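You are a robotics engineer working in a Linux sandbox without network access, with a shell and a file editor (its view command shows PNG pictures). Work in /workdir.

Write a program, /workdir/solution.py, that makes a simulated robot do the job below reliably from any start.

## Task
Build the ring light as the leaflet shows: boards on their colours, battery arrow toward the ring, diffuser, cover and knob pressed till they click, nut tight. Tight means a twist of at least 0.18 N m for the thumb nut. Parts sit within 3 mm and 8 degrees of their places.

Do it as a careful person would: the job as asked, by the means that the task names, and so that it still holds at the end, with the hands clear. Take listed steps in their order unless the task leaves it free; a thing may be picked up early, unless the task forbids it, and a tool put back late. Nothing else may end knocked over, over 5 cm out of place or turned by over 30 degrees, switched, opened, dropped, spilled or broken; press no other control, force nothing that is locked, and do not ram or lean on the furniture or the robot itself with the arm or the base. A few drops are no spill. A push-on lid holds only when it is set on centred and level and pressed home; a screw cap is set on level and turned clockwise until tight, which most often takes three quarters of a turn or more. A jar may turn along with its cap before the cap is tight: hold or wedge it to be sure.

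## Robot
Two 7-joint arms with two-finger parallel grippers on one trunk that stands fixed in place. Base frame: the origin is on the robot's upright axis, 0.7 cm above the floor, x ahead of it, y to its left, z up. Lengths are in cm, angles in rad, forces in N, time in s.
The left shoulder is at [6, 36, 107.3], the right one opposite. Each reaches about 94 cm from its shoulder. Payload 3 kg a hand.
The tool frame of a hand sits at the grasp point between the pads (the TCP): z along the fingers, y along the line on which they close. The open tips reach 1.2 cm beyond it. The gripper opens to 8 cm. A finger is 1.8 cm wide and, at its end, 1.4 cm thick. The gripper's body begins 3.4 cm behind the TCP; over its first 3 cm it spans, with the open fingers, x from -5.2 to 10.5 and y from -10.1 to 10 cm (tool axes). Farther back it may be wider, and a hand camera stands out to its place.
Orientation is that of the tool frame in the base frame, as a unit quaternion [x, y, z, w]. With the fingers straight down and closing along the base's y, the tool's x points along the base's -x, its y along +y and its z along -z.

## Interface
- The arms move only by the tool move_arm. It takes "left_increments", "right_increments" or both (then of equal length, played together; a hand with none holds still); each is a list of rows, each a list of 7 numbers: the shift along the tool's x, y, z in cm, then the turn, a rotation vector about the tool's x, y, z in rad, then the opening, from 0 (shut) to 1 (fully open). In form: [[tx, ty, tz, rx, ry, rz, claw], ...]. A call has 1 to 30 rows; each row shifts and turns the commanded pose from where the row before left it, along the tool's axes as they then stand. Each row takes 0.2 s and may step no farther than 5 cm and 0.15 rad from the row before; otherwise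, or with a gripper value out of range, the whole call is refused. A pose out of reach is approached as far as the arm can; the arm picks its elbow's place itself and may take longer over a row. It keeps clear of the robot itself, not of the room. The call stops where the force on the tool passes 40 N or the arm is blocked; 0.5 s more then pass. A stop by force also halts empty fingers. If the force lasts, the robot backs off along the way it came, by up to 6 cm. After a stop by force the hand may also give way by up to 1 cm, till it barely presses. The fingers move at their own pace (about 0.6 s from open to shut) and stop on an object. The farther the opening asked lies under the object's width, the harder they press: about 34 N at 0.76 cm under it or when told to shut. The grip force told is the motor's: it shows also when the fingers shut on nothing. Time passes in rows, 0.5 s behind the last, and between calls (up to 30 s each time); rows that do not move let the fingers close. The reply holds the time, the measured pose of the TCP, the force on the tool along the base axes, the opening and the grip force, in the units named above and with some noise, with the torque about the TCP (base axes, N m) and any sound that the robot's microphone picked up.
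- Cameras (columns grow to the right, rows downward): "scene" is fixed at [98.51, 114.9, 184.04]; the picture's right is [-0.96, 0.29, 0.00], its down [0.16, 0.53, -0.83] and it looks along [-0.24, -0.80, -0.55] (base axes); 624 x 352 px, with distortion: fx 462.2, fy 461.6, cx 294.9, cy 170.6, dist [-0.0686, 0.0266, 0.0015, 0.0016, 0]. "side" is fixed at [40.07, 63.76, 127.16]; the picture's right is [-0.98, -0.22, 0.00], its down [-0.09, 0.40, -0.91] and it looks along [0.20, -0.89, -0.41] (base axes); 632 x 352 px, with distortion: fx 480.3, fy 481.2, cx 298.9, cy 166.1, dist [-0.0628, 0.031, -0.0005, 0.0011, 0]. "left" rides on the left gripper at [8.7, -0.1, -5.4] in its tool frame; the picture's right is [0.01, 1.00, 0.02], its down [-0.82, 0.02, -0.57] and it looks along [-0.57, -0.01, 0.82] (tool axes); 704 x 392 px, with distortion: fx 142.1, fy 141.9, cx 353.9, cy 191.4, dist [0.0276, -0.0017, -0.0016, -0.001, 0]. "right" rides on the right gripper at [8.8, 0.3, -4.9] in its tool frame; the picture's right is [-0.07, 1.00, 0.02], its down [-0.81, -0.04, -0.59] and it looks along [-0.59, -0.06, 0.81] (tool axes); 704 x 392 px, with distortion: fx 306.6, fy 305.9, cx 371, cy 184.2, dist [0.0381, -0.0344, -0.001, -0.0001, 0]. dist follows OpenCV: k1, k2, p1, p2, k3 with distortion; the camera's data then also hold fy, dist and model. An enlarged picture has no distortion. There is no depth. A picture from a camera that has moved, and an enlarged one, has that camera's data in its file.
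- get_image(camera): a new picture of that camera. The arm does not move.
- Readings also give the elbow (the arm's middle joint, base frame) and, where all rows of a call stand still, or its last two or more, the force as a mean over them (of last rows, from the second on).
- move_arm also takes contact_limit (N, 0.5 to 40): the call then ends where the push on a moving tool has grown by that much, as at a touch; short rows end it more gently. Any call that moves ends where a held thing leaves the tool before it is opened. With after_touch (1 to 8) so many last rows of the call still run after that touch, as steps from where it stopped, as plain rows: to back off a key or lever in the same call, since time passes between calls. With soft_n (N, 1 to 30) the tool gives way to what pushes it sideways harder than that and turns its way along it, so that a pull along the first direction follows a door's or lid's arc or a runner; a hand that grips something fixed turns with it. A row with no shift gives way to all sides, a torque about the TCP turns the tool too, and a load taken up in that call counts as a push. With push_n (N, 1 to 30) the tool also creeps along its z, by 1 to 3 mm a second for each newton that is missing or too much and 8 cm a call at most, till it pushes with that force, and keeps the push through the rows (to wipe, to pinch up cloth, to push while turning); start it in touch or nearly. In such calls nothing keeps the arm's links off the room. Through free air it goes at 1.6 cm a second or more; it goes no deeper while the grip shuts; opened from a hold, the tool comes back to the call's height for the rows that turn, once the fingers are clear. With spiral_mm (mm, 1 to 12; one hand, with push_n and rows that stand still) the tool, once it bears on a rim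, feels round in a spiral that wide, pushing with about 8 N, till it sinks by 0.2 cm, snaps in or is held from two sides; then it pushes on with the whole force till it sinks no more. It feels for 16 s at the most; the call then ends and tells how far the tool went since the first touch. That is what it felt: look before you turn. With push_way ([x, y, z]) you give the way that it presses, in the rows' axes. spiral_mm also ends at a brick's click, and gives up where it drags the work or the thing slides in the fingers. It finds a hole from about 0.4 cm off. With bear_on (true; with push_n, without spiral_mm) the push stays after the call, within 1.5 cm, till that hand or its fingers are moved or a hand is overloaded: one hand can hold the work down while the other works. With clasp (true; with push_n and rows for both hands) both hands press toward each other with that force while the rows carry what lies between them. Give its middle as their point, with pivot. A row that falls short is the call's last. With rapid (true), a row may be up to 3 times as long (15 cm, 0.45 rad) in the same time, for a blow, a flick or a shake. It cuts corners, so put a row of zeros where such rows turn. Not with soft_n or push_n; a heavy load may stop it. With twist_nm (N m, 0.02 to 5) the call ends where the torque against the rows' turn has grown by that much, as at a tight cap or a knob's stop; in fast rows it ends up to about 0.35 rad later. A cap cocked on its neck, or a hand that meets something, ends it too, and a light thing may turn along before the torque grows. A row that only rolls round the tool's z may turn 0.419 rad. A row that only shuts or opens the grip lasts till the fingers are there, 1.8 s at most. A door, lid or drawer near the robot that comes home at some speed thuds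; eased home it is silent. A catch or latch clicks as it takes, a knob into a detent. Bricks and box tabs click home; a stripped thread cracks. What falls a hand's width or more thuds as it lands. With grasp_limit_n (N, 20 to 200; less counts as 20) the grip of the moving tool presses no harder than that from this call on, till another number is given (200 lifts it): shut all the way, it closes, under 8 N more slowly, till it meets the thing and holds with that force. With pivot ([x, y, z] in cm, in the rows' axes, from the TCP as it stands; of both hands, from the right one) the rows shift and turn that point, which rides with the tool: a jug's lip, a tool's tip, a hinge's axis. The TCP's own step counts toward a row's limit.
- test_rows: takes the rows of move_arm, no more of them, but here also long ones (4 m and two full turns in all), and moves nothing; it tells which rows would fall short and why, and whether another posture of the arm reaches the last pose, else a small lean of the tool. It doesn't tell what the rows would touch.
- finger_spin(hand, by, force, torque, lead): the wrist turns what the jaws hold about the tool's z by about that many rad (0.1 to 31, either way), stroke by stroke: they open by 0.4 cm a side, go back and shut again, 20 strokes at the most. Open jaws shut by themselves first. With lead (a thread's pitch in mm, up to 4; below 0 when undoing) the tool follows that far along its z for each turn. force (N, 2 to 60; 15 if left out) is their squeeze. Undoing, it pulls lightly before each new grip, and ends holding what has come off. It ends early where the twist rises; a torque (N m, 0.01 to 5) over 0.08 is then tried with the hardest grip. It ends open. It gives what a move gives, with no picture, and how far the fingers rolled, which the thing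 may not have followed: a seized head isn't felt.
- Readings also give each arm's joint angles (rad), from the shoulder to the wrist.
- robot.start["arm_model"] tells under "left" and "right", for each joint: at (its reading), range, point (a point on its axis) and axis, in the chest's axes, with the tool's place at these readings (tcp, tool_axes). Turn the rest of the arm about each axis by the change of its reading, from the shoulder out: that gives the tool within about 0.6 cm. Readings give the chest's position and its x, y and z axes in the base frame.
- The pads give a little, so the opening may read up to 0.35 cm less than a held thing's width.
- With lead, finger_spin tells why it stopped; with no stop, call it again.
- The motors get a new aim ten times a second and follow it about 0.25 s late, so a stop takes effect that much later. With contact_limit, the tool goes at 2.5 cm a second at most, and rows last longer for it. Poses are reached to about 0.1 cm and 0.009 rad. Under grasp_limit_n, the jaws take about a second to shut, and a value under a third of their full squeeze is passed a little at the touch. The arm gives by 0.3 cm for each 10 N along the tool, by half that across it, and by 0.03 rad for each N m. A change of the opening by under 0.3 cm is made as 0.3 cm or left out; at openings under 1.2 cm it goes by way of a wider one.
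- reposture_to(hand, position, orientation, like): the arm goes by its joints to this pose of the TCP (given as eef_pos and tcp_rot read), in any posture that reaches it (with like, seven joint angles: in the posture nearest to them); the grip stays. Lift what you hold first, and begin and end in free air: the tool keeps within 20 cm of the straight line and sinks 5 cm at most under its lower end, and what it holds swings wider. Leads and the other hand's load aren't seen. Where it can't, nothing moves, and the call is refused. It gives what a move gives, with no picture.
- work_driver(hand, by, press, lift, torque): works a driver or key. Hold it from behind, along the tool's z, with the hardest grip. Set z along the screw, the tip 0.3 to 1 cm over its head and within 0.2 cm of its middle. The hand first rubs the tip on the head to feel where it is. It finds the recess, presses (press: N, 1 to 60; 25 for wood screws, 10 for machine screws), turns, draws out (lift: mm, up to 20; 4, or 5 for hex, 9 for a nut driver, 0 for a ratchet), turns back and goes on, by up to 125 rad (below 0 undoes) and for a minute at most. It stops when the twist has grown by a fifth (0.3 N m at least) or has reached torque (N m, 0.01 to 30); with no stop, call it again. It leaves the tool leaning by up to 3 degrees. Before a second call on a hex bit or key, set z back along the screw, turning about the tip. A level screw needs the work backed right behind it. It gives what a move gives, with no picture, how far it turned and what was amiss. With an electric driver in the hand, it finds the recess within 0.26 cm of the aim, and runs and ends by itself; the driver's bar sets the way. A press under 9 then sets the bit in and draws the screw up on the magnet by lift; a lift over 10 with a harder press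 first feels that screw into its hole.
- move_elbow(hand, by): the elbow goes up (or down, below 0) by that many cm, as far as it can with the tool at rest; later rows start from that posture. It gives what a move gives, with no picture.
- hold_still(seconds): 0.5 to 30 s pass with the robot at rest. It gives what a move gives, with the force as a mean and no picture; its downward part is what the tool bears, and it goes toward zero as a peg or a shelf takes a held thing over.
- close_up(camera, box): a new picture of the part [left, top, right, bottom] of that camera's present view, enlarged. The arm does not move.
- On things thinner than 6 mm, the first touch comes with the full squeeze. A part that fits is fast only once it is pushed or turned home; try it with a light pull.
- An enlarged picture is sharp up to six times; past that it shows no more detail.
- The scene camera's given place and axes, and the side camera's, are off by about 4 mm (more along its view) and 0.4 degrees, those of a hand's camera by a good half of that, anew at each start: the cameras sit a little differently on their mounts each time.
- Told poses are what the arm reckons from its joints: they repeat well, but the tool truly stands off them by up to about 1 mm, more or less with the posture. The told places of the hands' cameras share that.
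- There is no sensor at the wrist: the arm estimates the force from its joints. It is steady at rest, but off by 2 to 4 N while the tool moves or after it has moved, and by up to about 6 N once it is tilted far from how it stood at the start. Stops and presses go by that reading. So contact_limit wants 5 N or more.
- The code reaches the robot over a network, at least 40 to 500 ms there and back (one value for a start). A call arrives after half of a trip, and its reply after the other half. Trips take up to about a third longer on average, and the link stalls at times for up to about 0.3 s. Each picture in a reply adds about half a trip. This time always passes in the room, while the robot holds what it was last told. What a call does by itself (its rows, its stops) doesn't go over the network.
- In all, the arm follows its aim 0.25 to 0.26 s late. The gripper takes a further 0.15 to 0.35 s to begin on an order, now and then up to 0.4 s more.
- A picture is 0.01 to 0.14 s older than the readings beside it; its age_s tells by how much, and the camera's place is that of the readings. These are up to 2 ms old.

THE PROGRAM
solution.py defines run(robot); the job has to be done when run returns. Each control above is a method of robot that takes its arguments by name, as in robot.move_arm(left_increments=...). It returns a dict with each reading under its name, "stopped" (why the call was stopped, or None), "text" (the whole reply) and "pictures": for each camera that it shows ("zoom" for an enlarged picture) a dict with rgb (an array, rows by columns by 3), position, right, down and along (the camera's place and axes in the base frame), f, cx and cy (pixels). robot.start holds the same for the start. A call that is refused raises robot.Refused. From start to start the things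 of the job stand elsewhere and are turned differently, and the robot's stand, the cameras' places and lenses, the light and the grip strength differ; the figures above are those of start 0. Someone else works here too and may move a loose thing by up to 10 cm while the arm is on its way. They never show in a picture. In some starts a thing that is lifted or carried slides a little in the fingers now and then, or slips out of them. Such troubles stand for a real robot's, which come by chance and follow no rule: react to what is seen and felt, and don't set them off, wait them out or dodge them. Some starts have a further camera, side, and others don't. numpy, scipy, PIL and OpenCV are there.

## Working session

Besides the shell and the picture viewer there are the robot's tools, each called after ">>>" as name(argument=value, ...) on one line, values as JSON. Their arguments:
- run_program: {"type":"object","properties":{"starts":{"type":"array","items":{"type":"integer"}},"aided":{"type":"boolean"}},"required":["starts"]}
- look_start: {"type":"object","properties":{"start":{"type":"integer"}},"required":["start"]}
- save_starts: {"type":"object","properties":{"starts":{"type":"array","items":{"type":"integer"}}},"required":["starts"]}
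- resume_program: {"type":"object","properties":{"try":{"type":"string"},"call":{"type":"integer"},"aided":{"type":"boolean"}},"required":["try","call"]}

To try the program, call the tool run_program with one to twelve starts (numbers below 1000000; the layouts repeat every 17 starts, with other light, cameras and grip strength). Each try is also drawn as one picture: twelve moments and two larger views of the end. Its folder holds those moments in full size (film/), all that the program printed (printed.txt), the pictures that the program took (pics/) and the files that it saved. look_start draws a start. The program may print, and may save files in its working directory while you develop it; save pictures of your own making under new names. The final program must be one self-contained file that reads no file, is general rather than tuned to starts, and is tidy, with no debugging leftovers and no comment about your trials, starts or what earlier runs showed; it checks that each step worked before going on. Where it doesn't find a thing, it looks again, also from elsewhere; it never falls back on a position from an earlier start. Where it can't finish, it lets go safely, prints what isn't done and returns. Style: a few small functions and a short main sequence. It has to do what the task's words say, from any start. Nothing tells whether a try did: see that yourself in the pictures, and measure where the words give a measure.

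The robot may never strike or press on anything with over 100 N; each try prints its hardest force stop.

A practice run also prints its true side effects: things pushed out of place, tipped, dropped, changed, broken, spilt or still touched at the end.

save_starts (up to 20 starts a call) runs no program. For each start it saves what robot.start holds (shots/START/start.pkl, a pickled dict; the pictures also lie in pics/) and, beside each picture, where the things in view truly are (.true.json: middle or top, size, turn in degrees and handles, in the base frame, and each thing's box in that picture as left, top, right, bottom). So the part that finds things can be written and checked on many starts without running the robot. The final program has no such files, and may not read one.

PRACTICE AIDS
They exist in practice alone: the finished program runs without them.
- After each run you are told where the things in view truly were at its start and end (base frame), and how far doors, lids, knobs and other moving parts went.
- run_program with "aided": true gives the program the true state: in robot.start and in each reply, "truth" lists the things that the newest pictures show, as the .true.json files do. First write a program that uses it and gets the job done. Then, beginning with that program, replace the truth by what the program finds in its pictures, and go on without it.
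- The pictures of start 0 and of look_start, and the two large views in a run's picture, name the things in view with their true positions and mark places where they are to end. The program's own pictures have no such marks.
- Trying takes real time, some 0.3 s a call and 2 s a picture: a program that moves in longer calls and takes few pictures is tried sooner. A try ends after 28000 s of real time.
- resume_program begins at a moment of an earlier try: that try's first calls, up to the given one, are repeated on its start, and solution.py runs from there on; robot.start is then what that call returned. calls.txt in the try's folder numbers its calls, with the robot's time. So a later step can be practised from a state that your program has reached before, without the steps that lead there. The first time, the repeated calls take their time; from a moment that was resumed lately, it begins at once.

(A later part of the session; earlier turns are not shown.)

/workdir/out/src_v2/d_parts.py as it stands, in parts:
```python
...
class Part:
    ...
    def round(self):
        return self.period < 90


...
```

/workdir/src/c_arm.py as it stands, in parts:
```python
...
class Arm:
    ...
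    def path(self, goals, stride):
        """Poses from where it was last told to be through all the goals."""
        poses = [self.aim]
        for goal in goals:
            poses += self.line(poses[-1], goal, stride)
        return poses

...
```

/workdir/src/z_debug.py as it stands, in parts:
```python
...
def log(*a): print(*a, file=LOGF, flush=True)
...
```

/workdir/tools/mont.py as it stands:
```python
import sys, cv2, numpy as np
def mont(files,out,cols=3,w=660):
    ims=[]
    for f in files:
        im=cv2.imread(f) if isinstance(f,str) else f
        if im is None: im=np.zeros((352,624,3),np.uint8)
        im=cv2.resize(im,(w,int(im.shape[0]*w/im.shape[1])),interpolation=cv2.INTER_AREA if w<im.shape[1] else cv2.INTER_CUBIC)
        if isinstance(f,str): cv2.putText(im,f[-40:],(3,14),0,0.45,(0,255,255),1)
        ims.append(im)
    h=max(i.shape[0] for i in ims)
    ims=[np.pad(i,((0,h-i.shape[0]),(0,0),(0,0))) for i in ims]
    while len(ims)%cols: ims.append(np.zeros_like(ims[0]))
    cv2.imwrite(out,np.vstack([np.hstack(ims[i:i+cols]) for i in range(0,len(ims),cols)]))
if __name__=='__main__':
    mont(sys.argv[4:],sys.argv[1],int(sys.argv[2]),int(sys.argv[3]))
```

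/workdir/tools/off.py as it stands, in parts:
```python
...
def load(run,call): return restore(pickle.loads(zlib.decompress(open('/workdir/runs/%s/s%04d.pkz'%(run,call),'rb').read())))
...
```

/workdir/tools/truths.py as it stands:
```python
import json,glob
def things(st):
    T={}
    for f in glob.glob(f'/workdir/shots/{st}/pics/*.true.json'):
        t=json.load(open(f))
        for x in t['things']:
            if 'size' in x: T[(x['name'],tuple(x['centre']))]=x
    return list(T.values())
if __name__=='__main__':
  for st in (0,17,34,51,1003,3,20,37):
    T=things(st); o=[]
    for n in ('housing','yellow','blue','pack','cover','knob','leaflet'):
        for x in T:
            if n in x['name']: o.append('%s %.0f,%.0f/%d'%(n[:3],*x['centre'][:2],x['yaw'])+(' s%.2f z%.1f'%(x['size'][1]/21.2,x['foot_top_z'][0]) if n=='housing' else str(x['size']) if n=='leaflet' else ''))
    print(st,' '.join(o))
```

```bash
cd /workdir && cat src/f_plan.py src/g_work.py src/h_main.py
```

```text
# ---------------------------------------------------------------- choosing a grasp

Grasp = namedtuple("Grasp", "cost tool width opening firm")
Plan = namedtuple("Plan", "cost grasp goal")
PITCHES = (0, 12, 22, 32, 42, -10, -18)


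def grasps(part, scale):
    """Ways to hold the part; tool is the hand's pose in the part's frame."""
    for hold, pitch, room in itertools.product(part.holds, PITCHES, (1.2, 0.5)):
        lean, width = np.radians(pitch), hold.width * scale
        opening, height = min(width + room, OPEN), 1.2 * np.cos(lean) + 0.9 * abs(np.sin(lean))
        tips = rigid(sized(np.eye(4), scale) @ hold.tips)
        tool = tips @ hand(0.5 * np.sin(lean), 0, height, 0, pitch)
        body = apply(tool, BODY) / scale
        clear = (body[:, 2] > part.shape.read(part.shape.heights, body[:, :2]) + 0.15).all()
        if clear and opening > width + 0.1:
            cost = hold.cost + abs(pitch) / 15 + 1 / (opening - width)
            yield Grasp(cost, tool, width, opening, hold.cost < MAKESHIFT)


class Planner:
    """Weighs the ways to move one part among all the others."""

    def __init__(self, bench, part):
        self.bench, self.part, self.grasps = bench, part, list(grasps(part, bench.scale))
        self.tight, self.roomy = (Relief(bench, margin, part) for margin in (0.1, 0.6))

    def effort(self, tool, opening):
        """The cost of having the hand at this pose; infinite if it can't be there."""
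        cost, points = self.bench.arm.strain(tool), hand_points(opening)
        if cost == np.inf or self.tight.gap(tool, points) < 0.05:
            return np.inf
        return cost + 3 * (self.roomy.gap(tool, points) < 0.05)

    def plan(self, start, goals, firmly=False):
        """The easiest way to take the part from start to one of the goals, or None."""
        best, arm, part = Plan(np.inf, None, None), self.bench.arm, self.part
        picks = [(grasp.cost + self.effort(rigid(start) @ grasp.tool, grasp.opening), grasp)
                 for grasp in self.grasps if grasp.firm or not firmly]
        for (first, grasp), goal, turn in itertools.product(
                sorted(picks, key=lambda pick: pick[0]), goals, range(0, 360, part.period)):
            if first >= best.cost:
                break
            goal = goal @ frame(yaw=turn)
            before, after = rigid(start) @ grasp.tool, rigid(goal) @ grasp.tool
            swing = arm.twist(after) + arm.bearing(after) - arm.twist(before) - arm.bearing(before)
            cost = first + self.effort(after, grasp.width + 0.5)
            cost += abs(swing) * (30 + part.shape.radius ** 2) / 1e4 + distance(start, goal) / 30
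            if cost < best.cost:
                best = Plan(cost, grasp, goal)
        return best if best.grasp else None

    def spots(self, beyond=0.0):
        """Poses for the part on free mat, the nearest first."""
        bench, pose = self.bench, self.part.pose
        free = bench.mat & (self.roomy.height(CHART) < bench.level + 0.1)
        room = ndimage.distance_transform_edt(free) * CELL - self.part.shape.radius * bench.scale
        places = CHART[::10, ::10][room[::10, ::10] > 0.8]
        distances = norm(places - pose[:2, 3], axis=1)
        return [sized(frame(*places[i], bench.level, yaw_of(pose) + turn), bench.scale)
                for i in np.argsort(distances) if distances[i] >= beyond
                for turn in range(0, self.part.period, 45)]

    def stopover(self, seats):
        """An easy move to a free spot from which the part can be taken to a seat, or None."""
        start, ways = self.part.pose, []
        for spot in self.spots()[:240] if self.plan(start, [start]) else []:
            there, onward = self.plan(start, [spot]), self.plan(spot, seats, firmly=True)
            if there and onward:
                ways.append(there._replace(cost=there.cost + onward.cost))
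            if len(ways) == 12:
                break
        return min(ways, key=lambda way: way.cost, default=None)


# ---------------------------------------------------------------- handling the parts

def pick(bench, part, grasp):
    """Closes in on the part by sight, grips it, and notes how it sits in the fingers."""
    def above(height):
        return rigid(part.pose) @ raised(grasp.tool, height)

    arm, views = bench.arm, []
    over = part.shape.top * bench.scale + 0.35 - apply(grasp.tool, PAD)[:, 2].min()
    arm.opening = grasp.opening
    travel(bench, above(7))
    track(bench, part, views)
    arm.reach(above(over), stride=2)
    track(bench, part, views)
    arm.settle(above(over))
    if arm.shift((above(0) - above(over))[:3, 3], stride=0.5, contact_limit=10):
        raise Trouble(f"the fingers met something beside the {part.name}")
    arm.grip(0)
    if abs(arm.width + 0.1 - grasp.width) > 0.3:
        raise Trouble(f"the fingers missed the {part.name}")
    bench.grip_quality = track(bench, part, [], rise=0)
    bench.held, bench.grip = part, inv(arm.pose) @ part.pose


def let_go(bench):
    """Opens the fingers a little and lifts them off."""
    bench.solids()
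    bench.held = None
    bench.arm.grip(max(bench.arm.opening, bench.arm.width + 0.6))
    bench.arm.shift([0, 0, 4.5], stride=1)


def set_down(bench, pose):
    arm = bench.arm
    travel(bench, raised(pose @ inv(bench.grip), 1.5))
    with suppress(Trouble):
        check_grip(bench)
    arm.reach(raised(pose @ inv(bench.grip), 1))
    arm.touch_down(6)
    arm.ease()
    let_go(bench)


def free_hand(bench):
    """After a mishap: lays down what is still held, and lifts the open fingers."""
    arm = bench.arm
    for _ in range(3):
        if bench.held and arm.width > 0.4:
            planner = Planner(bench, bench.held)
            spot = min(planner.spots(), key=lambda spot: distance(spot, arm.pose) / 10
                       + planner.effort(raised(spot @ inv(bench.grip), 1), arm.width + 1.2))
            with suppress(Trouble):
                return set_down(bench, spot)
    return let_go(bench)


def set_in(bench, part, seat):
    """Lines the held part up over its seat by sight, and lowers it in by touch."""
    def above(height):
        return raised(bench.housing.pose @ seat @ inv(bench.grip), height * bench.scale)

    def way_left():
        return ((arm.pose - above(part.rest)) @ bench.grip)[2, 3]

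    arm = bench.arm
    for _ in range(3):
        views = []
        travel(bench, above(part.entry + 1.8))
        for _ in range(2):
            check_grip(bench)
            track(bench, bench.housing, views, seat)
            arm.reach(above(part.entry + 0.6), stride=1)
        arm.settle(above(part.entry + 0.6), bench.grip[:3, 3])
        arm.touch_down(8)
        if way_left() > 0.17:
            arm.move(arm.aim, push_n=14, spiral_mm=3, push_way=(-arm.pose[2, :3]).tolist())
            arm.aim = arm.pose
            arm.bear(10)
        done = way_left() < 0.28
        arm.ease()
        if done:
            return let_go(bench)
    raise Trouble(f"the {part.name} does not go in")


def advance(bench, part):
    """One move: the part to its seat, else to a better place, else its neighbour out of the way."""
    planner, seats = Planner(bench, part), [bench.housing.pose @ seat for seat in part.seats]
    plan = planner.plan(part.pose, seats, firmly=True)
    if plan:
        pick(bench, part, plan.grasp)
        return set_in(bench, part, inv(bench.housing.pose) @ plan.goal)
    plan = planner.stopover(seats)
    others = [other for other in bench.loose if other is not part and other.pose is not None
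              and distance(other.pose, part.pose) < other.shape.radius + part.shape.radius + 2]
    if others and not plan:
        part = min(others, key=lambda other: distance(other.pose, part.pose))
        locate(bench, part)
        planner = Planner(bench, part)
        plan = planner.plan(part.pose, planner.spots(beyond=10)[:12])
    if not plan:
        raise Trouble(f"the {part.name} can't be gripped where it lies")
    pick(bench, part, plan.grasp)
    return set_down(bench, plan.goal)


# ---------------------------------------------------------------- making the parts fast

def press_home(bench, part):
    """Presses on the part with the fingertips till it clicks; a ring is spanned by open fingers."""
    arm, planner, top = bench.arm, Planner(bench, part), part.shape.top * bench.scale
    hole = norm(part.shape.surface(4)[:, :2], axis=1).min() * bench.scale + 0.25
    opening, offset = (OPEN, np.sqrt(hole ** 2 - 5.3 ** 2)) if hole > 5.3 else (0, 0)
    tools = [frame(*part.pose[:3, 3], yaw) @ hand(offset, 0, top + 1.8, 0)
             for yaw in yaw_of(bench.housing.pose) + np.arange(0, 360, 90)]
    for tool in sorted(tools, key=lambda tool: planner.effort(tool, opening)):
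        if not arm.clicked and planner.effort(tool, opening) < np.inf:
            arm.opening = opening
            travel(bench, raised(tool, 1))
            arm.settle(tool)
            arm.touch_down(12)
            for force in (18, 24, 29, 33):
                if not arm.clicked:
                    arm.bear(force)
            arm.ease()
            arm.shift([0, 0, 3])
    if not arm.clicked:
        raise Trouble(f"the {part.name} did not click")


def screw_tight(bench, nut):
    """Turns the nut down in strokes of the wrist, till a fresh grip can't turn it on."""
    arm, width = bench.arm, nut.holds[0].width * bench.scale
    nut.pose = sized(frame(*nut.pose[:3, 3], arm.bearing(nut.pose) + 180), bench.scale)
    pick(bench, nut, Grasp(0, hand(0, 0, 0.85 * bench.scale + 1.2, 0), width, width + 0.6, True))
    bench.held, start = None, levelled(arm.pose) @ hand(0, 0, 0, 180)
    for _ in range(14):
        arm.shift([0, 0, -0.3])
        resisted = arm.move(arm.aim @ frame(z=0.075, yaw=270), twist_nm=0.25)
        angle = arm.twist(start) - arm.twist(arm.pose)
        arm.shift([0, 0, 0.3])
        arm.grip(width + 0.6)
        if resisted and angle < 30:
            return let_go(bench)
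        start = raised(start, -0.1 * angle / 360)
        arm.settle(start)
        arm.grip(0)
    raise Trouble("the nut does not get tight")


# ---------------------------------------------------------------- the job

def holds(turns, width, tip, cost=0, x=0, y=0):
    """Holds with the hand turned so, at both signs of the offsets along its own x and y."""
    return [Hold(frame(yaw=turn) @ frame(*offset, tip), width, cost)
            for turn in turns for offset in itertools.product({x, -x}, {y, -y})]


def kit():
    """The loose parts, in the order of the leaflet."""
    by_x, by_y, around, tray = (90, 270), (0, 180), range(0, 360, ROUND), frame(TRAY, 0, FLOOR)
    board = (holds(by_y, 1.8, 0.55) + holds(by_y, 1.8, 1.05, MAKESHIFT)
             + holds(by_x, 1.4, 0.55, MAKESHIFT) + holds(by_x, 1.4, 1.05, MAKESHIFT))
    battery = (holds(by_y, 3.6, 1.1) + holds(by_y, 3.6, 1.1, MAKESHIFT, x=2)
               + holds(by_x, 6, 1.1, MAKESHIFT))
    cover = [hold for tip, cost in ((0.7, 0), (1.3, 1.2), (1.75, 2.1)) for hold in
             holds(by_y, 4.8, tip, cost) + holds(by_y, 4.8, tip, cost + MAKESHIFT + 1, x=2.7)
             + holds(by_x, 7.2, tip, cost + MAKESHIFT)
             + holds(by_x, 7.2, tip, cost + MAKESHIFT + 1, x=1.9)]
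    cradle = (holds(by_x, 2.8, 0.2) + holds(by_x, 2.8, 0.2, MAKESHIFT, x=2)
              + holds(by_y, 0.85, 2.4, MAKESHIFT, y=4.18)
              + holds(by_x, 2.8, 2.4, MAKESHIFT + 2, x=4.2))
    return [
        *[Part(f"{name} board", BOARDS[colour], [], board)
          for name, colour in (("yellow", YELLOW), ("blue", BLUE)) for _ in range(2)],
        Part("diffuser", DIFFUSER, [frame(z=FLOOR)], holds(around, 4.2, 0.5, y=POCKET), ROUND,
             rest=0.1, fasten=press_home),
        Part("battery", BATTERY, [tray], battery),
        Part("cover", COVER, [tray], cover, 180, entry=2.1, rest=0.15, fasten=press_home),
        Part("cradle", CRADLE, [frame(z=HUB)], cradle, 180, entry=1.85),
        Part("nut", NUT, [frame(z=HUB + 0.8)], holds(around, 2.6, 0.6), ROUND,
             entry=1.1, rest=0.7, fasten=screw_tight),
        Part("knob", KNOB, [frame(SHAFT, 0, HUB)], holds(around, 2.2, 0.45), ROUND,
             rest=0.2, fasten=press_home)]


def seat_taken(bench, part):
    """The number of the seat in which the part is seen to sit, or None."""
    for number, seat in enumerate(part.seats):
        offset = inv(bench.housing.pose @ seat) @ part.pose
        lift = (apply(offset, part.shape.points) - part.shape.points)[:, 2].max()
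        if (norm(offset[:2, 3]) < 0.28 and lift < part.rest + 0.35
                and abs(wrap(yaw_of(offset), part.period)) <= ROUND / 2):
            return number
    return None


def build_in(bench, part):
    """Moves the part till it is seen in its seat, and makes it fast there."""
    housing, bench.arm.clicked = bench.housing, False
    for attempt in range(10):
        try:
            if attempt:
                locate(bench, housing)
            locate(bench, part)
            number = seat_taken(bench, part)
            if number is None:
                advance(bench, part)
                continue
            if part.fasten:
                part.fasten(bench, part)
            housing.shape = housing.shape.joined(part.shape, part.seats.pop(number),
                                                 part.shape in (DIFFUSER, COVER, CRADLE))
            return bench.loose.remove(part)
        except Trouble as trouble:
            print(f"{part.name}: {trouble}")
            free_hand(bench)
    raise Trouble(f"the {part.name} could not be fitted")


def run(robot):
    bench, idle = Bench(robot, kit()), Arm(robot, "left")
    try:
        idle.reach(hand(*idle.shoulder + [32, 2, 3], 0))
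        set_up(bench)
        while bench.loose:
            build_in(bench, bench.loose[0])
        print("The ring light is built.")
    except (Trouble, robot.Refused) as trouble:
        print(f"Stopped: {trouble}. Not done:", ", ".join(part.name for part in bench.loose))
    with suppress(Trouble):
        travel(bench, hand(*bench.arm.shoulder + [45, 0, 0], 0))
```

```bash
cd /workdir && cat src/z_debug.py tools/mk.sh tools/lg.sh tools/mkres.py tools/off.py tools/t6.py tools/ed.py
```

```text
# ================================================================ DEBUG LAYER (practice only)
import time, traceback, pickle, zlib, base64
np.set_printoptions(precision=2, suppress=True, linewidth=200)
LOGF = open('log.txt', 'w'); G = dict(n=0, bench=None, pic=0, tag='', truth={}, t0=time.time())
def log(*a): print(*a, file=LOGF, flush=True)
def extra(r): return ' | '.join(l.split('; the commanded')[0] for l in r['text'].split('\n') if not l.startswith(('left_','right_','time','chest','right joints','left joints')))
def draw(view, shape, pose, txt=''):
    im = np.clip(255*(view.rgb[..., ::-1]/255)**.7, 0, 255).astype(np.uint8).copy()
    for u in view.project(apply(pose, shape.points)[view.shown(shape, pose)]):
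        cv2.circle(im, tuple(int(round(x*8)) for x in u), 9, (0, 0, 255), -1, cv2.LINE_AA, 3)
    cv2.putText(im, txt, (3, 40), 0, .7, (255, 0, 255), 2); return im
def ps(p): return 'None' if p is None else '[%.2f %.2f %.2f y%.1f t%.1f]' % (*p[:3, 3], yaw_of(p), tilt_of(p))
_fit = fit
def fit(views, shape, pose, axes, span, slack=0.0):
    f = _fit(views, shape, pose, axes, span, slack)
    if G['tag'] not in ('take_stock', 'find_housing'):
        d = step_of(inv(axes) @ f.pose @ inv(pose) @ axes); G['n'] += 1
        log('      fit', G['n'], G['tag'], 'v%d dof%d q%.2f' % (len(views), np.count_nonzero(span), f.quality), 'n%d' % sum(len(m.points) for m in f.matches), 'mm', (d[:3]*10).round(1), 'deg', np.degrees(d[3:]).round(1))
        if views: cv2.imwrite('f%03d.jpg' % G['n'], draw(views[-1], shape, f.pose, '%d %s %.2f' % (G['n'], G['tag'], f.quality)), [cv2.IMWRITE_JPEG_QUALITY, 70])
    return f
def wrapf(name, before=None, after=None):
    f = globals()[name]
    def g(*a, **k):
        old = G['tag']; G['tag'] = name
        if before: log(before(*a, **k))
        try: r = f(*a, **k)
        except Trouble as e:
            log('  TROUBLE in', name, str(e)[:90]); raise
        finally: G['tag'] = old
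        if after: log(after(r, *a, **k))
        return r
    globals()[name] = g
def now(): return 'call %d t=%.0f real %.0f' % (G['calls'], G['bench'].arm.reading['time'], time.time()-G['t0'])
wrapf('build_in', lambda b, p: '== %s %s' % (p.name, now()))
wrapf('survey', lambda b, s: '  survey %s %s' % (s, now()))
wrapf('take_stock', None, lambda r, b, v: '  stock ' + ' '.join(p.name[:6]+ps(p.pose) for p in b.loose))
wrapf('find_housing', None, lambda r, b, v: '  housing %s level %.2f' % (ps(b.housing.pose), b.level))
wrapf('find_surroundings', None, lambda r, b, v: '  easel %s counter %.1f tint %s' % (ps(b.easel.pose), b.counter, b.tint))
wrapf('calibrate', None, lambda r, b: '  cal %s s %.4f mount %s' % (ps(b.housing.pose), b.scale, list(step_of(b.mount).round(4).tolist())))
wrapf('examine', None, lambda r, b, p, g: '  examine %s %s -> %s %s %s' % (p.name, ps(g), r, ps(p.pose), now()))
wrapf('track'); wrapf('check_grip')
wrapf('pick', lambda b, p, g: '  pick %s pitch %.0f w %.2f open %.2f h %.2f twist %.0f stretch %.1f %s' % (p.name, np.degrees(np.arcsin(g.tool[2, 0])), g.width, g.opening, g.tool[2, 3], b.arm.twist(rigid(p.pose)@g.tool), b.arm.stretch(rigid(p.pose)@g.tool), now()),
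      lambda r, b, p, g: '  picked w %.2f F %.0f' % (b.arm.width, b.arm.read('grip_force')))
def _si(b, p, s): G['seat'] = s; t = b.housing.pose@s@inv(b.grip); return '  set_in twist %.0f stretch %.1f %s' % (b.arm.twist(t), b.arm.stretch(t), now())
wrapf('set_in', _si)
wrapf('set_down', lambda b, p: '  set_down %s %s' % (ps(p), now()))
wrapf('free_hand', lambda b: '  free_hand w %.2f %s' % (b.arm.width, now()))
wrapf('press_home', lambda b, p: '  press_home %s' % now()); wrapf('screw_tight', lambda b, p: '  screw %s' % now())
wrapf('seat_taken', None, lambda r, b, p: '  seat_taken %s %s' % (r, ps(min((inv(b.housing.pose@s)@p.pose for s in p.seats), key=lambda o: norm(o[:3, 3])))))
def wrapm(name):
    f = getattr(Arm, name)
    def g(self, *a, **k):
        c0 = G['calls']; r = f(self, *a, **k); b = G['bench']
        rel = (inv(rigid(b.housing.pose@G['seat']))@self.pose@rigid(b.grip)) if b.held and 'seat' in G else None
        if name == 'settle':
            pt = a[1] if len(a) > 1 else (0, 0, 0); log('    settle', G['calls']-c0, (apply(a[0], pt)-apply(self.pose, pt))*10)
        elif name != 'move' or r or set(k)-{'stride'} or 'heard' in self.reading['text']:
            log('    '+name, [x for x in a if np.isscalar(x)], sorted(set(k)-{'stride'}), G['calls']-c0, 'F', self.read('ft_force')-self.unloaded, 'rel '+ps(rel) if rel is not None and norm(rel[:3, 3]) < 4 else 'tcp %s tw %.0f Mz %.2f w %.2f' % (self.pose[:3, 3], self.twist(self.pose), self.read('moment')[2], self.width), extra(self.reading)[:150])
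        return r
    setattr(Arm, name, g)
for n_ in ('move', 'bear', 'ease', 'settle'): wrapm(n_)
G['joined'] = []; ALLS = [*BOARDS.values(), DIFFUSER, BATTERY, COVER, CRADLE, NUT, KNOB]
_joined = Shape.joined
def joined(self, o, pose, snug): G['joined'].append((ALLS.index(o), pose, snug)); return _joined(self, o, pose, snug)
Shape.joined = joined
def state(b):
    a = b.arm
    return dict(b={k: getattr(b, k) for k in ('mount', 'level', 'scale', 'counter', 'tint', 'mat')}, H=b.housing.pose, E=b.easel.pose, J=list(G['joined']), calls=G['calls'],
                loose=[(p.pose, p.seats) for p in b.loose], a=dict({k: getattr(a, k) for k in ('shoulder', 'camera', 'aim', 'opening', 'clicked', 'unloaded')}, lens=dict(a.lens, rgb=a.lens['rgb']*0)))
def restore(S, robot=None):
    b = Bench.__new__(Bench); a = b.arm = Arm.__new__(Arm); vars(b).update(S['b']); vars(a).update(S['a'], robot=robot, side='right', reading=robot and robot.start)
    b.housing, b.easel = Part('housing', HOUSING, pose=S['H']), Part('easel', EASEL, pose=S['E']); b.loose = kit()[-len(S['loose']):]; b.held = b.grip = None
    for p, (pose, seats) in zip(b.loose, S['loose']): p.pose, p.seats = pose, seats
    for i, pose, snug in S['J']: b.housing.shape = b.housing.shape.joined(ALLS[i], pose, snug)
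    G['bench'] = b; G['calls'] = S['calls']; return b
def saving(name):
    f = globals()[name]
    def g(b, p):
        if p is not b.housing: open('s%04d.pkz' % G['calls'], 'wb').write(zlib.compress(pickle.dumps(state(b))))
        return f(b, p)
    globals()[name] = g
saving('locate'); saving('advance')
_binit = Bench.__init__
def binit(self, *a): _binit(self, *a); G['bench'] = self
Bench.__init__ = binit
class Spy:
    def __init__(s, r): s.r = r; s.start = r.start; s.Refused = r.Refused; G['calls'] = 0
    def __getattr__(s, n):
        def f(**k): G['calls'] += 1; return getattr(s.r, n)(**k)
        return f
_run = run
def run(robot):
    try: _run(Spy(robot))
    except Exception: log(traceback.format_exc()); print(traceback.format_exc()[-400:])
    log('END', now())
#!/bin/bash
cd /workdir; if [ "$1" = final ]; then cat src/[a-h]_*.py > solution.py; else cat src/[a-h]_*.py src/z_debug.py > solution.py; fi; python3 -m py_compile solution.py && wc -l solution.py
#!/bin/bash
# lg.sh run part [exclude-regex]
awk -v p="$2" '/^== /{on=($0 ~ p)} on' /workdir/runs/$1/log.txt | grep -vE "${3:-fit [0-9]|creep|settle|ease|contact_limit.*w [0-9.]+ $|examine housing}" | sed -E 's/ real [0-9]+//; s/  +/ /g' | cut -c1-200
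# mkres.py run call [extra.py]: solution.py that resumes from the saved state
import sys,glob,base64
s=''.join(open(f).read() for f in sorted(glob.glob('/workdir/src/[a-h]_*.py'))+['/workdir/src/z_debug.py'])
d=base64.b64encode(open('/workdir/runs/%s/s%04d.pkz'%(sys.argv[1],int(sys.argv[2])),'rb').read()).decode()
s+='''
STATE=%r
def body(b):
    for _ in range(%s):
        if b.loose: build_in(b,b.loose[0])
def run(robot):
    b=restore(pickle.loads(zlib.decompress(base64.b64decode(STATE))),Spy(robot))
    try: body(b)
    except Exception: log(traceback.format_exc()); print(traceback.format_exc()[-300:])
    log('END',now())
'''%(d,sys.argv[3] if len(sys.argv)>3 and sys.argv[3].isdigit() else 1)
if len(sys.argv)>3 and not sys.argv[3].isdigit(): s+=open(sys.argv[3]).read()
open('/workdir/solution.py','w').write(s)
# offline access to program + debug layer
import os,sys,glob; sys.path.insert(0,'/workdir/tools'); os.makedirs('/tmp/off',exist_ok=True); os.chdir('/tmp/off')
exec(''.join(open(f).read() for f in sorted(glob.glob('/workdir/src/[a-h]_*.py'))+['/workdir/src/z_debug.py']))
from mont import mont
import json
def load(run,call): return restore(pickle.loads(zlib.decompress(open('/workdir/runs/%s/s%04d.pkz'%(run,call),'rb').read())))
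def from_log(run):
    L=open('/workdir/runs/%s/log.txt'%run).read().split('\n'); g=lambda k:[l for l in L if l.startswith('  '+k)][0]
    P=lambda l:[frame(*map(float,m)) for m in re.findall(r'\[(\S+) (\S+) (\S+) y(\S+) t',l)]
    class R: start=pickle.load(open('/workdir/shots/%d/start.pkl'%(int(run.split('start')[1])%17),'rb'))
    b=Bench(R,kit()); s=b.scale=float(g('cal').split(' s ')[1].split()[0]); b.housing.pose=sized(P(g('cal'))[0],s); b.level=b.housing.pose[2,3]
    b.easel.pose=P(g('easel'))[0]; b.counter=float(g('easel').split('counter')[1].split()[0])
    for p,q in zip(b.loose,P(g('stock'))): q[2,3]=b.level; p.pose=sized(q,s)
    for i,t in ((0,90),(2,0)): b.loose[i].seats=b.loose[i+1].seats=[frame(yaw=t+k)@frame(POCKET,0,FLOOR) for k in (0,180)]
    loc=apply(inv(b.easel.pose),np.insert(CHART,2,0,axis=2)); b.mat=(abs(loc[...,1])<39)&(loc[...,0]>-33)&(loc[...,0]<18)
    return b
def picture(run,n):
    f=glob.glob('/workdir/runs/%s/pics/%03d_zoom.png'%(run,n))[0]; d=json.load(open(f[:-3]+'json')); d['rgb']=cv2.imread(f)[...,::-1]; return d
from off import *
rng=np.random.default_rng(int(sys.argv[1])); R={}
for run in sys.argv[2:]:
    b=from_log(run); o=[]
    while b.loose:
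        p=b.loose[0]; home=p.pose; seats=[b.housing.pose@s for s in p.seats]; pl=Planner(b,p); t0=time.time(); n=0
        for k in range(300):
            a=rng.uniform(0,6.3); p.pose=home if k==0 else frame(*rng.uniform(3,10)*np.array([np.cos(a),np.sin(a)]))@home
            pts=apply(p.pose,p.shape.surface(8))
            if k and (pl.tight.height(pts).max()>b.level+.05 or not b.mat[tuple(((p.pose[:2,3]-CORNER)/CELL).astype(int))]): continue
            q=pl.plan(p.pose,seats,True); r='D' if q else 'S' if pl.stopover(seats) else 'X'
            if k==0: o.append(r); q0=q
            else: R.setdefault(p.name,[]).append(r)
            if r=='X': print(run,p.name,ps(p.pose),'r %.1f'%norm((p.pose[:3,3]-b.arm.shoulder)[:2]),'easel',apply(inv(b.easel.pose),p.pose[:3,3])[:2],'pickable' if pl.plan(p.pose,[p.pose]) else '')
            n+=1
            if n>8: break
        i=int(np.argmin([distance(q0.goal,s) for s in seats])) if q0 else 0
        b.housing.shape=b.housing.shape.joined(p.shape,p.seats.pop(i),False); b.loose.pop(0)
    print(run,''.join(o),flush=True)
print({k:[v.count(c) for c in 'DSX'] for k,v in R.items()})
def ed(f,*pairs):
    p='/workdir/src/'+f; s=open(p).read()
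    for a,b in zip(pairs[::2],pairs[1::2]):
        assert s.count(a)==1,(f,s.count(a),a)
        s=s.replace(a,b)
    open(p,'w').write(s)
```

```bash
cd /workdir && ls runs | tail -12; r=$(ls runs | grep 019 | grep start8); tools/lg.sh $r nut | head -70; nproc; free -g | head -2
```

```text
014_start34
015_start34
016_start34
017_start34
018_start1
018_start2
018_start4
018_start5
019_start0
019_start3
019_start6
019_start8
== nut call 560 t=828
 examine nut [63.38 -27.75 76.12 y-0.0 t0.0] -> True [63.39 -27.77 76.03 y-0.0 t0.0] call 564 t=836
 seat_taken None [10.27 -13.76 -2.27 y73.3 t0.0]
 pick nut pitch -0 w 2.43 open 3.63 h 1.76 twist 7 stretch 50.0 call 564 t=836
 picked w 2.28 F 40
 set_in twist -1 stretch 61.8 call 574 t=848
 bear [8] [] 3 F [-2.4 -1. 7.3] rel [-0.02 -0.03 0.92 y-0.3 t0.3] 
 move [] ['push_n', 'push_way', 'spiral_mm'] 1 F [-1.6 -0.5 1.9] rel [-0.30 -0.40 0.50 y-0.1 t0.4] the right tool went since the first touch: [-0.29, -0.37, -0.4] | stopped in row 1 (right hand): it s
 bear [10] [] 3 F [-4.8 -1.6 8.6] rel [-0.30 -0.39 0.50 y-0.1 t0.4] 
 examine nut [72.61 -15.31 78.66 y1.6 t0.4] -> True [72.57 -15.43 78.86 y1.6 t0.4] call 607 t=897
 seat_taken 0 [0.01 0.02 0.74 y73.8 t0.4]
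 screw call 607 t=897
 pick nut pitch -0 w 2.43 open 3.03 h 1.99 twist 135 stretch 61.1 call 607 t=897
 picked w 2.32 F 40
 move [] ['twist_nm'] 2 F [0.2 0.9 5.9] tcp [ 72.58 -15.5 80.68] tw -135 Mz 0.25 w 2.32 
 move [] ['twist_nm'] 1 F [-0.5 0.1 0.8] tcp [ 72.57 -15.48 80.69] tw 82 Mz 0.11 w 2.32 stopped in row 8 (right hand): the torque grew by the amount asked
 move [] ['twist_nm'] 1 F [-0.3 1.9 0.6] tcp [ 72.54 -15.47 80.64] tw 7 Mz 0.24 w 2.30 stopped in row 18 (right hand): the torque grew by the amount asked
 move [] ['twist_nm'] 2 F [-4.4 -0.6 5.5] tcp [ 72.54 -15.48 80.58] tw -135 Mz -0.03 w 2.32 
 move [] ['twist_nm'] 1 F [-2.1 0. 1.1] tcp [ 72.55 -15.5 80.59] tw 38 Mz 0.11 w 2.30 stopped in row 13 (right hand): the torque grew by the amount asked
 move [] ['twist_nm'] 2 F [-5.6 0.2 2.8] tcp [ 72.57 -15.38 80.44] tw -135 Mz 0.07 w 2.30 
 move [] ['twist_nm'] 1 F [-1.1 1. 1. ] tcp [ 72.58 -15.49 80.43] tw 80 Mz 0.17 w 2.30 stopped in row 8 (right hand): the torque grew by the amount asked
 move [] ['twist_nm'] 1 F [-2.3 -0.9 0.5] tcp [ 72.55 -15.44 80.31] tw -88 Mz -0.01 w 2.32 stopped in row 30 (right hand): the torque grew by the amount asked
 move [] ['twist_nm'] 2 F [-3.9 -0.3 3.9] tcp [ 72.57 -15.46 80.3 ] tw -135 Mz 0.03 w 2.30 
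 move [] ['twist_nm'] 2 F [-1.9 1.1 1.2] tcp [ 72.56 -15.44 80.22] tw -133 Mz 0.14 w 2.30 stopped in row 4 (right hand): the torque grew by the amount asked
 move [] ['twist_nm'] 1 F [-0.1 -0.7 0.1] tcp [ 72.57 -15.46 80.17] tw 97 Mz 0.15 w 2.30 stopped in row 6 (right hand): the torque grew by the amount asked
 move [] ['twist_nm'] 2 F [-4.5 -0.8 3.8] tcp [ 72.53 -15.51 80.07] tw -135 Mz 0.13 w 2.30 
 move [] ['twist_nm'] 1 F [-0.6 0.9 -0.2] tcp [ 72.49 -15.44 80.11] tw -55 Mz 0.06 w 2.30 stopped in row 25 (right hand): the torque grew by the amount asked
 move [] ['twist_nm'] 1 F [-3.2 -0.3 0.5] tcp [ 72.66 -15.49 79.92] tw 126 Mz -0.04 w 2.28 stopped in row 3 (right hand): the torque grew by the amount asked
2
               total        used        free      shared  buff/cache   available
Mem:               3           0           3           0           0           3
```

View /workdir/start0/pics/000_scene.png

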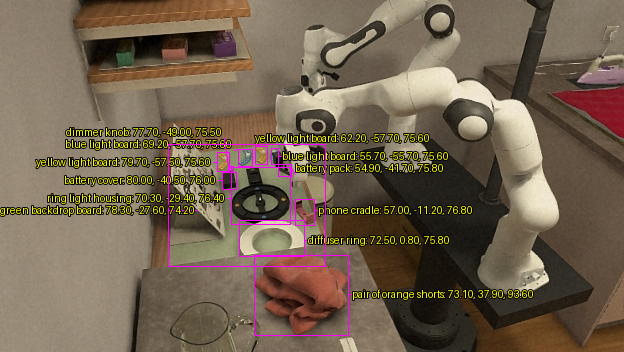

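```bash
cd /workdir && ls runs/019_start8 | grep -v -E '^f[0-9]+\.jpg|pkz'; cat runs/019_start8/printed.txt; tail -5 runs/019_start8/calls.txt; tail -2 runs/019_start8/log.txt; ls runs/017_start34 | head; cat runs/017_start34/printed.txt | cut -c1-220 | tail -50
```

```text
calls.txt
film
film.png
log.txt
pics
printed.txt
solution.py
yellow board: the yellow board is no longer where it was
cover: the cover is no longer where it was
knob: the housing is no longer where it was
The ring light is built.
832 1302.8 s move_arm
833 1303.0 s close_up
834 1306.5 s move_arm
835 1306.7 s close_up
836 1311.5 s move_arm
  press_home call 835 t=1306 real 2264
END call 836 t=1312 real 2267
calls.txt
film
film.png
pics
printed.txt
solution.py
([70.5, -22.8, 77.8], -92.0, 0, [77.0, 78.6]) [ 70.52 -22.76  78.9 ] -156.58315123500722
nut 0.03 0.348 0.08 [-95.0, -112.0] 14 (right hand): the torque grew by
held 0.116+-0.012
nut 0.03 0.024 0.08 [-95.0, -114.0] 2 (right hand): the torque grew by 
held 0.087+-0.008
nut 0.05 0.013 -0.02 [-95.0, -114.0] 2 (right hand): the torque grew by 
nut 0.05 0.055 -0.01 [-95.0, -117.0] 3 (right hand): the torque grew by 
nut 0.08 0.346 -0.02 [-94.0, -137.0] 13 (right hand): the torque grew by
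nut 0.08 0.057 0.09 [-95.0, -141.0] 4 (right hand): the torque grew by 
nut 0.12 0.894 0.16 [-94.0, 168.0] 
nut 0.12 0.215 0.06 [-94.0, 156.0] 8 (right hand): the torque grew by 
nut 0.16 0.566 0.23 [-94.0, 121.0] 21 (right hand): the torque grew by
nut 0.16 -0.002 0.19 [-95.0, 119.0] 2 (right hand): the torque grew by 
nut 0.20 0.053 0.29 [-95.0, 115.0] 3 (right hand): the torque grew by 
nut 0.20 0.010 -0.03 [-94.0, 115.0] 2 (right hand): the torque grew by 
nut 0.25 0.008 -0.11 [-94.0, 115.0] 2 (right hand): the torque grew by 
nut 0.25 0.024 -0.13 [-94.0, 115.0] 3 (right hand): the torque grew by 
nut 0.30 0.015 0.15 [-95.0, 115.0] 3 (right hand): the torque grew by 
nut 0.30 0.015 0.03 [-95.0, 115.0] 3 (right hand): the torque grew by 
nut 0.35 0.024 -0.06 [-95.0, 115.0] 3 (right hand): the torque grew by 
nut 0.35 0.036 0.03 [-95.0, 115.0] 3 (right hand): the torque grew by 
nut 0.40 0.036 0.18 [-95.0, 115.0] 3 (right hand): the torque grew by 
nut 0.40 0.053 0.12 [-95.0, 114.0] 3 (right hand): the torque grew by 
nut 0.45 0.892 0.19 [-95.0, 113.0] 
nut 0.45 0.904 0.18 [-95.0, 112.0] 
```

```bash
cd /workdir && for r in 014 015 016; do echo == $r; ls runs/${r}_start34 | head -8 | tr '\n' ' '; cat runs/${r}_start34/printed.txt | cut -c1-260 | tail -14; done
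```

```text
== 014
calls.txt film film.png pics printed.txt solution.py press 14 [-0.07  0.21 -0.3 ] [-7.0, -1.6, 14.5] [([70.9, -22.8, 77.0], 25.0, 0, [75.7, 78.2])]
     SOUND move_arm ['push_n'] heard: snap
press 20 [-0.37  0.21 -0.8 ] [-9.1, -2.3, 19.0] [([70.9, -22.8, 76.9], 25.0, 0, [75.7, 78.1])]
press 25 [-0.37  0.21 -0.8 ] [-11.6, -2.9, 25.1] [([70.9, -22.8, 76.9], 25.0, 0, [75.7, 78.1])]
press 30 [-0.37  0.41 -1.2 ] [-14.3, -3.7, 31.6] [([70.9, -22.8, 76.9], 25.0, 0, [75.7, 78.1])]
unload [-0.37  0.51 -0.8 ] [-1.7, -0.1, 2.0] [([70.9, -22.8, 76.9], 25.0, 0, [75.7, 78.1])]
up [-0.37  0.21 37.6 ] [-0.6, -0.7, -1.8] [([70.9, -22.8, 76.9], 25.0, 0, [75.7, 78.1])]
press 8 [-0.43 -0.71 -1.  ] [-4.6, -2.2, 8.0] [([70.9, -22.8, 76.9], 25.0, 0, [75.7, 78.1])]
press 14 [-0.43 -0.71 -1.1 ] [-7.7, -2.9, 13.5] [([70.9, -22.8, 76.9], 25.0, 0, [75.7, 78.1])]
press 20 [-0.43 -0.71 -1.2 ] [-10.9, -3.7, 19.5] [([70.9, -22.8, 76.9], 25.0, 0, [75.7, 78.1])]
press 25 [-0.43 -0.71 -1.3 ] [-13.8, -4.5, 24.9] [([70.9, -22.8, 76.9], 25.0, 0, [75.7, 78.1])]
press 30 [-0.43 -0.71 -1.4 ] [-16.7, -5.1, 30.5] [([70.9, -22.8, 76.9], 25.0, 0, [75.7, 78.1])]
unload [-0.23 -0.71 -0.9 ] [-1.4, -1.3, 2.9] [([70.9, -22.8, 76.9], 25.0, 0, [75.7, 78.1])]
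up [-0.83 -0.21 39.2 ] [-0.1, -0.4, 0.1] [([70.9, -22.8, 76.9], 25.0, 0, [75.7, 78.1])]
== 015
calls.txt film film.png pics printed.txt solution.py turn roll 0.142 [-6.1, -4.7, 17.8] [0.27, 0.18, 0.05] [-95.0, 90.0, 117.0] 
turn roll 0.161 [-2.0, -4.4, 16.6] [-0.19, 0.42, 0.09] [-95.0, 90.0, 117.0] 
turn roll 0.184 [-2.7, -4.4, 16.8] [0.19, 0.23, 0.05] [-95.0, 90.0, 117.0] 
turn roll 0.201 [-2.4, -3.4, 15.8] [0.14, 0.21, 0.16] [-95.0, 90.0, 117.0] 
more roll 0.356 [-0.3, -5.0, 16.3] [-0.06, 0.49, 0.23] [-95.0, 90.0, 117.0] 
more roll 0.494 [-2.4, -6.9, 17.4] [0.01, 0.5, 0.52] [-95.0, 90.0, 115.0] 
more roll 0.643 [-3.1, -8.9, 18.0] [-0.05, 0.32, 0.41] [-95.0, 90.0, 112.0] 
unload roll 0.649 [3.6, -5.9, 0.8] [0.04, -0.07, 0.23] [-95.0, 90.0, 112.0] 
open roll 0.650 [-0.1, -1.1, -0.5] [0.09, 0.02, 0.0] [-95.0, 90.0, 112.0] 
spin 0.15 roll 1.072 [1.5, 0.0, -1.3] [0.09, 0.24, -0.05] [-95.0, 90.0, 111.0] fingers rolled: 0.349 | strokes: 2 | stopped: the twist at the wrist rose to the torque asked for
spin 0.25 roll 1.080 [-1.6, 0.2, -0.1] [0.07, 0.04, 0.06] [-95.0, 90.0, 109.0] fingers rolled: 0.995 | strokes: 3
spin 0.40 roll 1.021 [-2.9, 0.7, 0.2] [-0.05, -0.1, 0.0] [-95.0, 90.0, 109.0] fingers rolled: 0.995 | strokes: 2
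spin 0.60 roll 0.958 [-3.2, -1.4, 2.5] [0.03, -0.09, -0.03] [-95.0, 90.0, 109.0] fingers rolled: 0.995 | strokes: 2
spin 1.00 roll 0.552 [-0.9, -2.0, 0.4] [0.34, 0.17, 0.26] [-74.0, 110.0, 130.0] stopped: the force on the tool changed by as much as was asked | fingers rolled: 0.698 | strokes: 1
== 016
calls.txt film film.png pics printed.txt solution.py air 0.03 0.350 0.04 [-95.0, 118.0] 
air 0.06 0.350 0.08 [-95.0, 118.0] 
air 0.10 0.351 -0.01 [-95.0, 118.0] 
air 0.15 0.351 0.05 [-95.0, 118.0] 
nut 0.10 -0.004 -0.08 [-95.0, 118.0] 2 (right hand): the torque grew by the amount
nut 0.15 -0.006 0.07 [-95.0, 118.0] 2 (right hand): the torque grew by the amount
nut 0.20 0.002 -0.1 [-95.0, 117.0] 2 (right hand): the torque grew by the amount
held 0.063+-0.120 39.2
nut 0.25 0.000 0.1 [-95.0, 116.0] 3 (right hand): the torque grew by the amount
nut 0.30 -0.004 0.09 [-95.0, 115.0] 2 (right hand): the torque grew by the amount
nut 0.35 0.025 0.17 [-95.0, 113.0] 3 (right hand): the torque grew by the amount
nut 0.40 0.010 0.09 [-95.0, 113.0] 3 (right hand): the torque grew by the amount
nut 0.50 0.397 0.15 [-95.0, 113.0] 
held -0.056+-0.113 38.9
```

```bash
cd /workdir && cat > tools/moves.py <<'EOF'
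import re,sys,glob,numpy as np
for f in sorted(sum([glob.glob('/workdir/runs/%s*/log.txt'%a) for a in sys.argv[1:]],[])):
    last=None; pend=None; F=[]
    for l in open(f):
        m=re.match(r'\s+examine (.*?) \[.*-> True \[(\S+) (\S+) (\S+) y(\S+) t(\S+)\]',l)
        if m and m[1]!='housing':
            p=np.array(list(map(float,m.groups()[1:])))
            if pend and last is not None: print(f.split('/')[3],m[1],pend,last[:2].round(1),'d',(p-last)[:4].round(1),'tilt',p[4],'r %.0f->%.0f'%tuple(np.hypot(q[0]-6,q[1]+36) for q in (last,p)))
            pend=None; last=p
        if 'TROUBLE' in l and not pend: pend=l.strip()[11:60]
        m=re.match(r'\s+picked w \S+ F (\S+)',l)
        if m: F.append(m[1])
    print(f.split('/')[3],'grip',set(F))
EOF
python3 tools/moves.py 018 019; python3 - <<'EOF'
import json,glob,numpy as np
for s in range(17):
    T={}
    for f in glob.glob('/workdir/shots/%d/pics/*.true.json'%s):
        d=json.load(open(f)); d=d['things'] if isinstance(d,dict) and 'things' in d else d
        if s==0 and not T: print(str(d)[:600])
        break
    break
EOF
```

```text
018_start1 battery track the battery is no longer where it was [ 64.4 -36.4] d [-1.8 -5.9  0.   0.8] tilt 0.0 r 58->57
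018_start1 grip {'40'}
018_start2 grip {'35', '36'}
018_start4 grip {'42'}
018_start5 blue board track the blue board is no longer where it was [ 80.1 -55.2] d [-8.1  3.3 -0.1  1.3] tilt 0.0 r 77->68
018_start5 grip {'40'}
019_start0 blue board set_in stopped in row 12 (right hand): the held t [ 56.6 -56.1] d [  6.4  10.7   0.9 -32.3] tilt 17.4 r 54->58
019_start0 cradle set_in stopped in row 13 (right hand): the held t [ 57.  -11.2] d [  9.8  -9.    2.5 103.9] tilt 17.9 r 57->63
019_start0 grip {'35', '34'}
019_start3 cover set_in stopped in row 6 (right hand): the held th [ 80.  -37.6] d [  1.8   2.7   0.  -26.9] tilt 0.0 r 74->76
019_start3 grip {'33', '32'}
019_start6 diffuser track the diffuser is no longer where it was [75.1 14.5] d [ 2.  -2.2  0.   0. ] tilt 0.2 r 86->86
019_start6 cradle set_in the arm fell short [61.6  3. ] d [ 15.8 -13.9   1.8 -44.9] tilt 26.9 r 68->76
019_start6 grip {'38', '39'}
019_start8 yellow board track the yellow board is no longer where it was [ 63.1 -53.6] d [ 2.4  6.2 -0.  -2.7] tilt 0.0 r 60->61
019_start8 cover track the cover is no longer where it was [ 85.4 -33.2] d [ 0.2 -0.1 -1.2 -0.7] tilt 0.9 r 79->80
019_start8 knob track the housing is no longer where it was [ 85.7 -38.9] d [-8.1 -1.2 -0.  87.7] tilt 0.3 r 80->72
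019_start8 grip {'41', '40'}
[{'name': 'ring light housing', 'centre': [70.3, -29.4, 76.4], 'size': [35.7, 22.4, 3.4], 'yaw': -95.0, 'tilt': 0, 'foot_top_z': [74.7, 78.1], 'box': [192, 163, 295, 241]}, {'name': 'yellow light board', 'centre': [62.2, -57.7, 75.6], 'size': [14.3, 5.0, 1.8], 'yaw': 82.0, 'tilt': 0, 'foot_top_z': [74.7, 76.5], 'box': [299, 145, 323, 165]}, {'name': 'blue light board', 'centre': [55.7, -55.7, 75.6], 'size': [14.3, 5.0, 1.8], 'yaw': -120.0, 'tilt': 0, 'foot_top_z': [74.7, 76.5], 'box': [319, 152, 354, 169]}, {'name': 'yellow light board', 'centre': [79.7, -57.5, 75.6], 'size': [14.3, 5.0, 1.8],
```

```bash
cd /workdir && ls shots | tr '\n' ' '; python3 - <<'EOF'
import json,glob,numpy as np,os
for s in sorted(map(int,os.listdir('/workdir/shots')),key=lambda s:(s%17,s)):
    T={}
    for f in glob.glob('/workdir/shots/%d/pics/*.true.json'%s):
        for t in json.load(open(f)):
            if 'centre' in t: T[(t['name'],tuple(t['centre']))]=t
    o=[]
    for (n,c),t in sorted(T.items()):
        k={'ring light housing':'H','yellow light board':'Y','blue light board':'B','diffuser ring':'D','battery pack':'P','battery cover':'C','phone cradle':'R','dimmer knob':'K','thumb nut':'N'}.get(n)
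        if k is None and 'nut' in n: k='N'
        if k: o.append('%s%.0f'%(k,np.hypot(c[0]-6,c[1]+36)))
    print('\n',s,' '.join(o),[t['size'][0] for (n,c),t in T.items() if 'diffuser' in n],end='')
EOF
```

```text
0 1 10 1003 11 12 13 14 15 16 17 2 20 3 34 37 4 5 51 6 7 8 9 
 0  []
 17  []
 34  []
 51  []
 1003  []
 1  []
 2  []
 3  []
 20  []
 37  []
 4  []
 5  []
 6  []
 7  []
 8  []
 9  []
 10  []
 11  []
 12  []
 13  []
 14  []
 15  []
 16  []
```

```bash
cd /workdir && find shots/1 | head -20; cat tools/base.py | head -40
```

```text
shots/1
shots/1/start.pkl
shots/1/pics
shots/1/pics/000_scene.png
shots/1/pics/000_left.json
shots/1/pics/000_left.png
shots/1/pics/000_side.true.json
shots/1/pics/000_scene.json
shots/1/pics/000_scene.true.json
shots/1/pics/000_right.true.json
shots/1/pics/000_right.png
shots/1/pics/000_left.true.json
shots/1/pics/000_side.json
shots/1/pics/000_right.json
shots/1/pics/000_side.png
import sys,pickle,time,glob; sys.path.insert(0,'/workdir/tools')
exec(''.join(open(f).read() for f in sorted(glob.glob('/workdir/src/[a-h]_*.py'))))
from mont import mont
from truths import things
np.set_printoptions(precision=3,suppress=True,linewidth=170)
def draw(view,shape,pose,txt=''):
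    im=np.clip(255*(view.rgb[...,::-1]/255)**.7,0,255).astype(np.uint8).copy()
    P=apply(pose,shape.points)[view.shown(shape,pose)]
    for u in view.project(P): cv2.circle(im,tuple(int(round(x*8)) for x in u),9,(0,0,255),-1,cv2.LINE_AA,3)
    cv2.putText(im,txt,(3,40),0,.7,(255,0,255),2); return im
def truth_pose(t,s):
    p=frame(*t['centre'][:2],t['foot_top_z'][0],t['yaw'])
    if 'housing' in t['name']: p=p@frame(-6.3*s)
    if 'light board' in t['name']: p=p@frame(0,.95*s,0,90)
    if 'leaflet' in t['name']: return p@frame(yaw=90)@frame(-9.25)
    return sized(p,s)
SH={'ring light leaflet':LEAFLET,'ring light housing':HOUSING,'yellow light board':BOARDS[YELLOW],'blue light board':BOARDS[BLUE],'battery pack':BATTERY,'phone cradle':CRADLE,'battery cover':COVER,'diffuser ring':DIFFUSER,'thumb nut':NUT,'dimmer knob':KNOB}
def fing(rd): return hand_solids(motion([*rd['right_eef_pos'],*Rotation.from_quat(rd['right_tcp_rot']).as_rotvec()]),rd['right_gripper_width'])
```

```bash
cd /workdir && cat tools/truths.py; python3 - <<'EOF'
import sys,os,numpy as np; sys.path.insert(0,'/workdir/tools')
from truths import things
for s in sorted(map(int,os.listdir('/workdir/shots')),key=lambda s:(s%17,s)):
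    T=things(s); o=[]
    for t in sorted(T,key=lambda t:t['name']):
        n,c=t['name'],t['centre']
        k={'ring light housing':'H','yellow light board':'Y','blue light board':'B','diffuser ring':'D','battery pack':'P','battery cover':'C','phone cradle':'R','dimmer knob':'K','thumb nut':'N'}.get(n)
        if k: o.append('%s%.0f'%(k,np.hypot(c[0]-6,c[1]+36)))
    print(s,' '.join(o),[t['size'][0] for t in T if 'diffuser' in t['name']])
EOF
```

```text
import json,glob
def things(st):
    T={}
    for f in glob.glob(f'/workdir/shots/{st}/pics/*.true.json'):
        t=json.load(open(f))
        for x in t['things']:
            if 'size' in x: T[(x['name'],tuple(x['centre']))]=x
    return list(T.values())
if __name__=='__main__':
  for st in (0,17,34,51,1003,3,20,37):
    T=things(st); o=[]
    for n in ('housing','yellow','blue','pack','cover','knob','leaflet'):
        for x in T:
            if n in x['name']: o.append('%s %.0f,%.0f/%d'%(n[:3],*x['centre'][:2],x['yaw'])+(' s%.2f z%.1f'%(x['size'][1]/21.2,x['foot_top_z'][0]) if n=='housing' else str(x['size']) if n=='leaflet' else ''))
    print(st,' '.join(o))
0 C74 P49 B53 B67 D76 K73 R57 H65 N49 Y60 Y77 [22.4]
17 C74 P49 B53 B67 D76 K73 R57 H65 N49 Y60 Y77 [22.4]
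34 C74 P49 B53 B67 D76 K73 R57 H65 N49 Y60 Y77 [22.4]
51 C74 P49 B53 B67 D76 K73 R57 H65 N49 Y60 Y77 [22.4]
1003 C74 P49 B53 B67 D76 K73 R57 H65 N49 Y60 Y77 [22.4]
1 C80 P58 B60 B68 D83 K84 R64 H70 N55 Y83 Y76 [21.9]
2 C77 P54 B55 B78 D83 K76 R64 H68 N55 Y63 Y70 [22.6]
3 C76 P52 B53 B68 D79 K77 R59 H66 N50 Y62 Y79 [22.9]
20 C76 P52 B53 B68 D79 K77 R59 H66 N50 Y62 Y79 [22.9]
37 C76 P52 B53 B68 D79 K77 R59 H66 N50 Y62 Y79 [22.9]
4 C76 P55 B56 B79 D79 K77 R60 H67 N54 Y63 Y70 [20.3]
5 C75 P53 B52 B76 D80 K76 R62 H65 N51 Y62 Y69 [19.6]
6 C79 P61 B68 B59 D86 K81 R68 H73 N61 Y83 Y75 [20.6]
7 C79 P59 B55 B72 D85 K76 R67 H72 N58 Y64 Y79 [22.5]
8 C80 P59 B84 B69 D81 K80 R63 H70 N58 Y60 Y74 [19.8]
9 C79 P57 B56 B65 D84 K78 R64 H70 N57 Y80 Y73 [20.8]
10 C81 P61 B67 B76 D84 K81 R64 H72 N60 Y57 Y82 [20.2]
11 C78 P56 B58 B80 D83 K78 R65 H69 N57 Y65 Y73 [19.8]
12 C81 P57 B58 B84 D83 K80 R63 H72 N54 Y67 Y75 [19.6]
13 C79 P58 B83 B74 D84 K80 R65 H70 N57 Y66 Y59 [22.3]
14 C78 P55 B74 B66 D83 K79 R61 H69 N56 Y81 Y59 [19.7]
15 C81 P57 B85 B76 D83 K80 R64 H69 N55 Y60 Y66 [22.1]
16 C78 P56 B60 B74 D81 K82 R62 H70 N54 Y83 Y67 [20.6]
```

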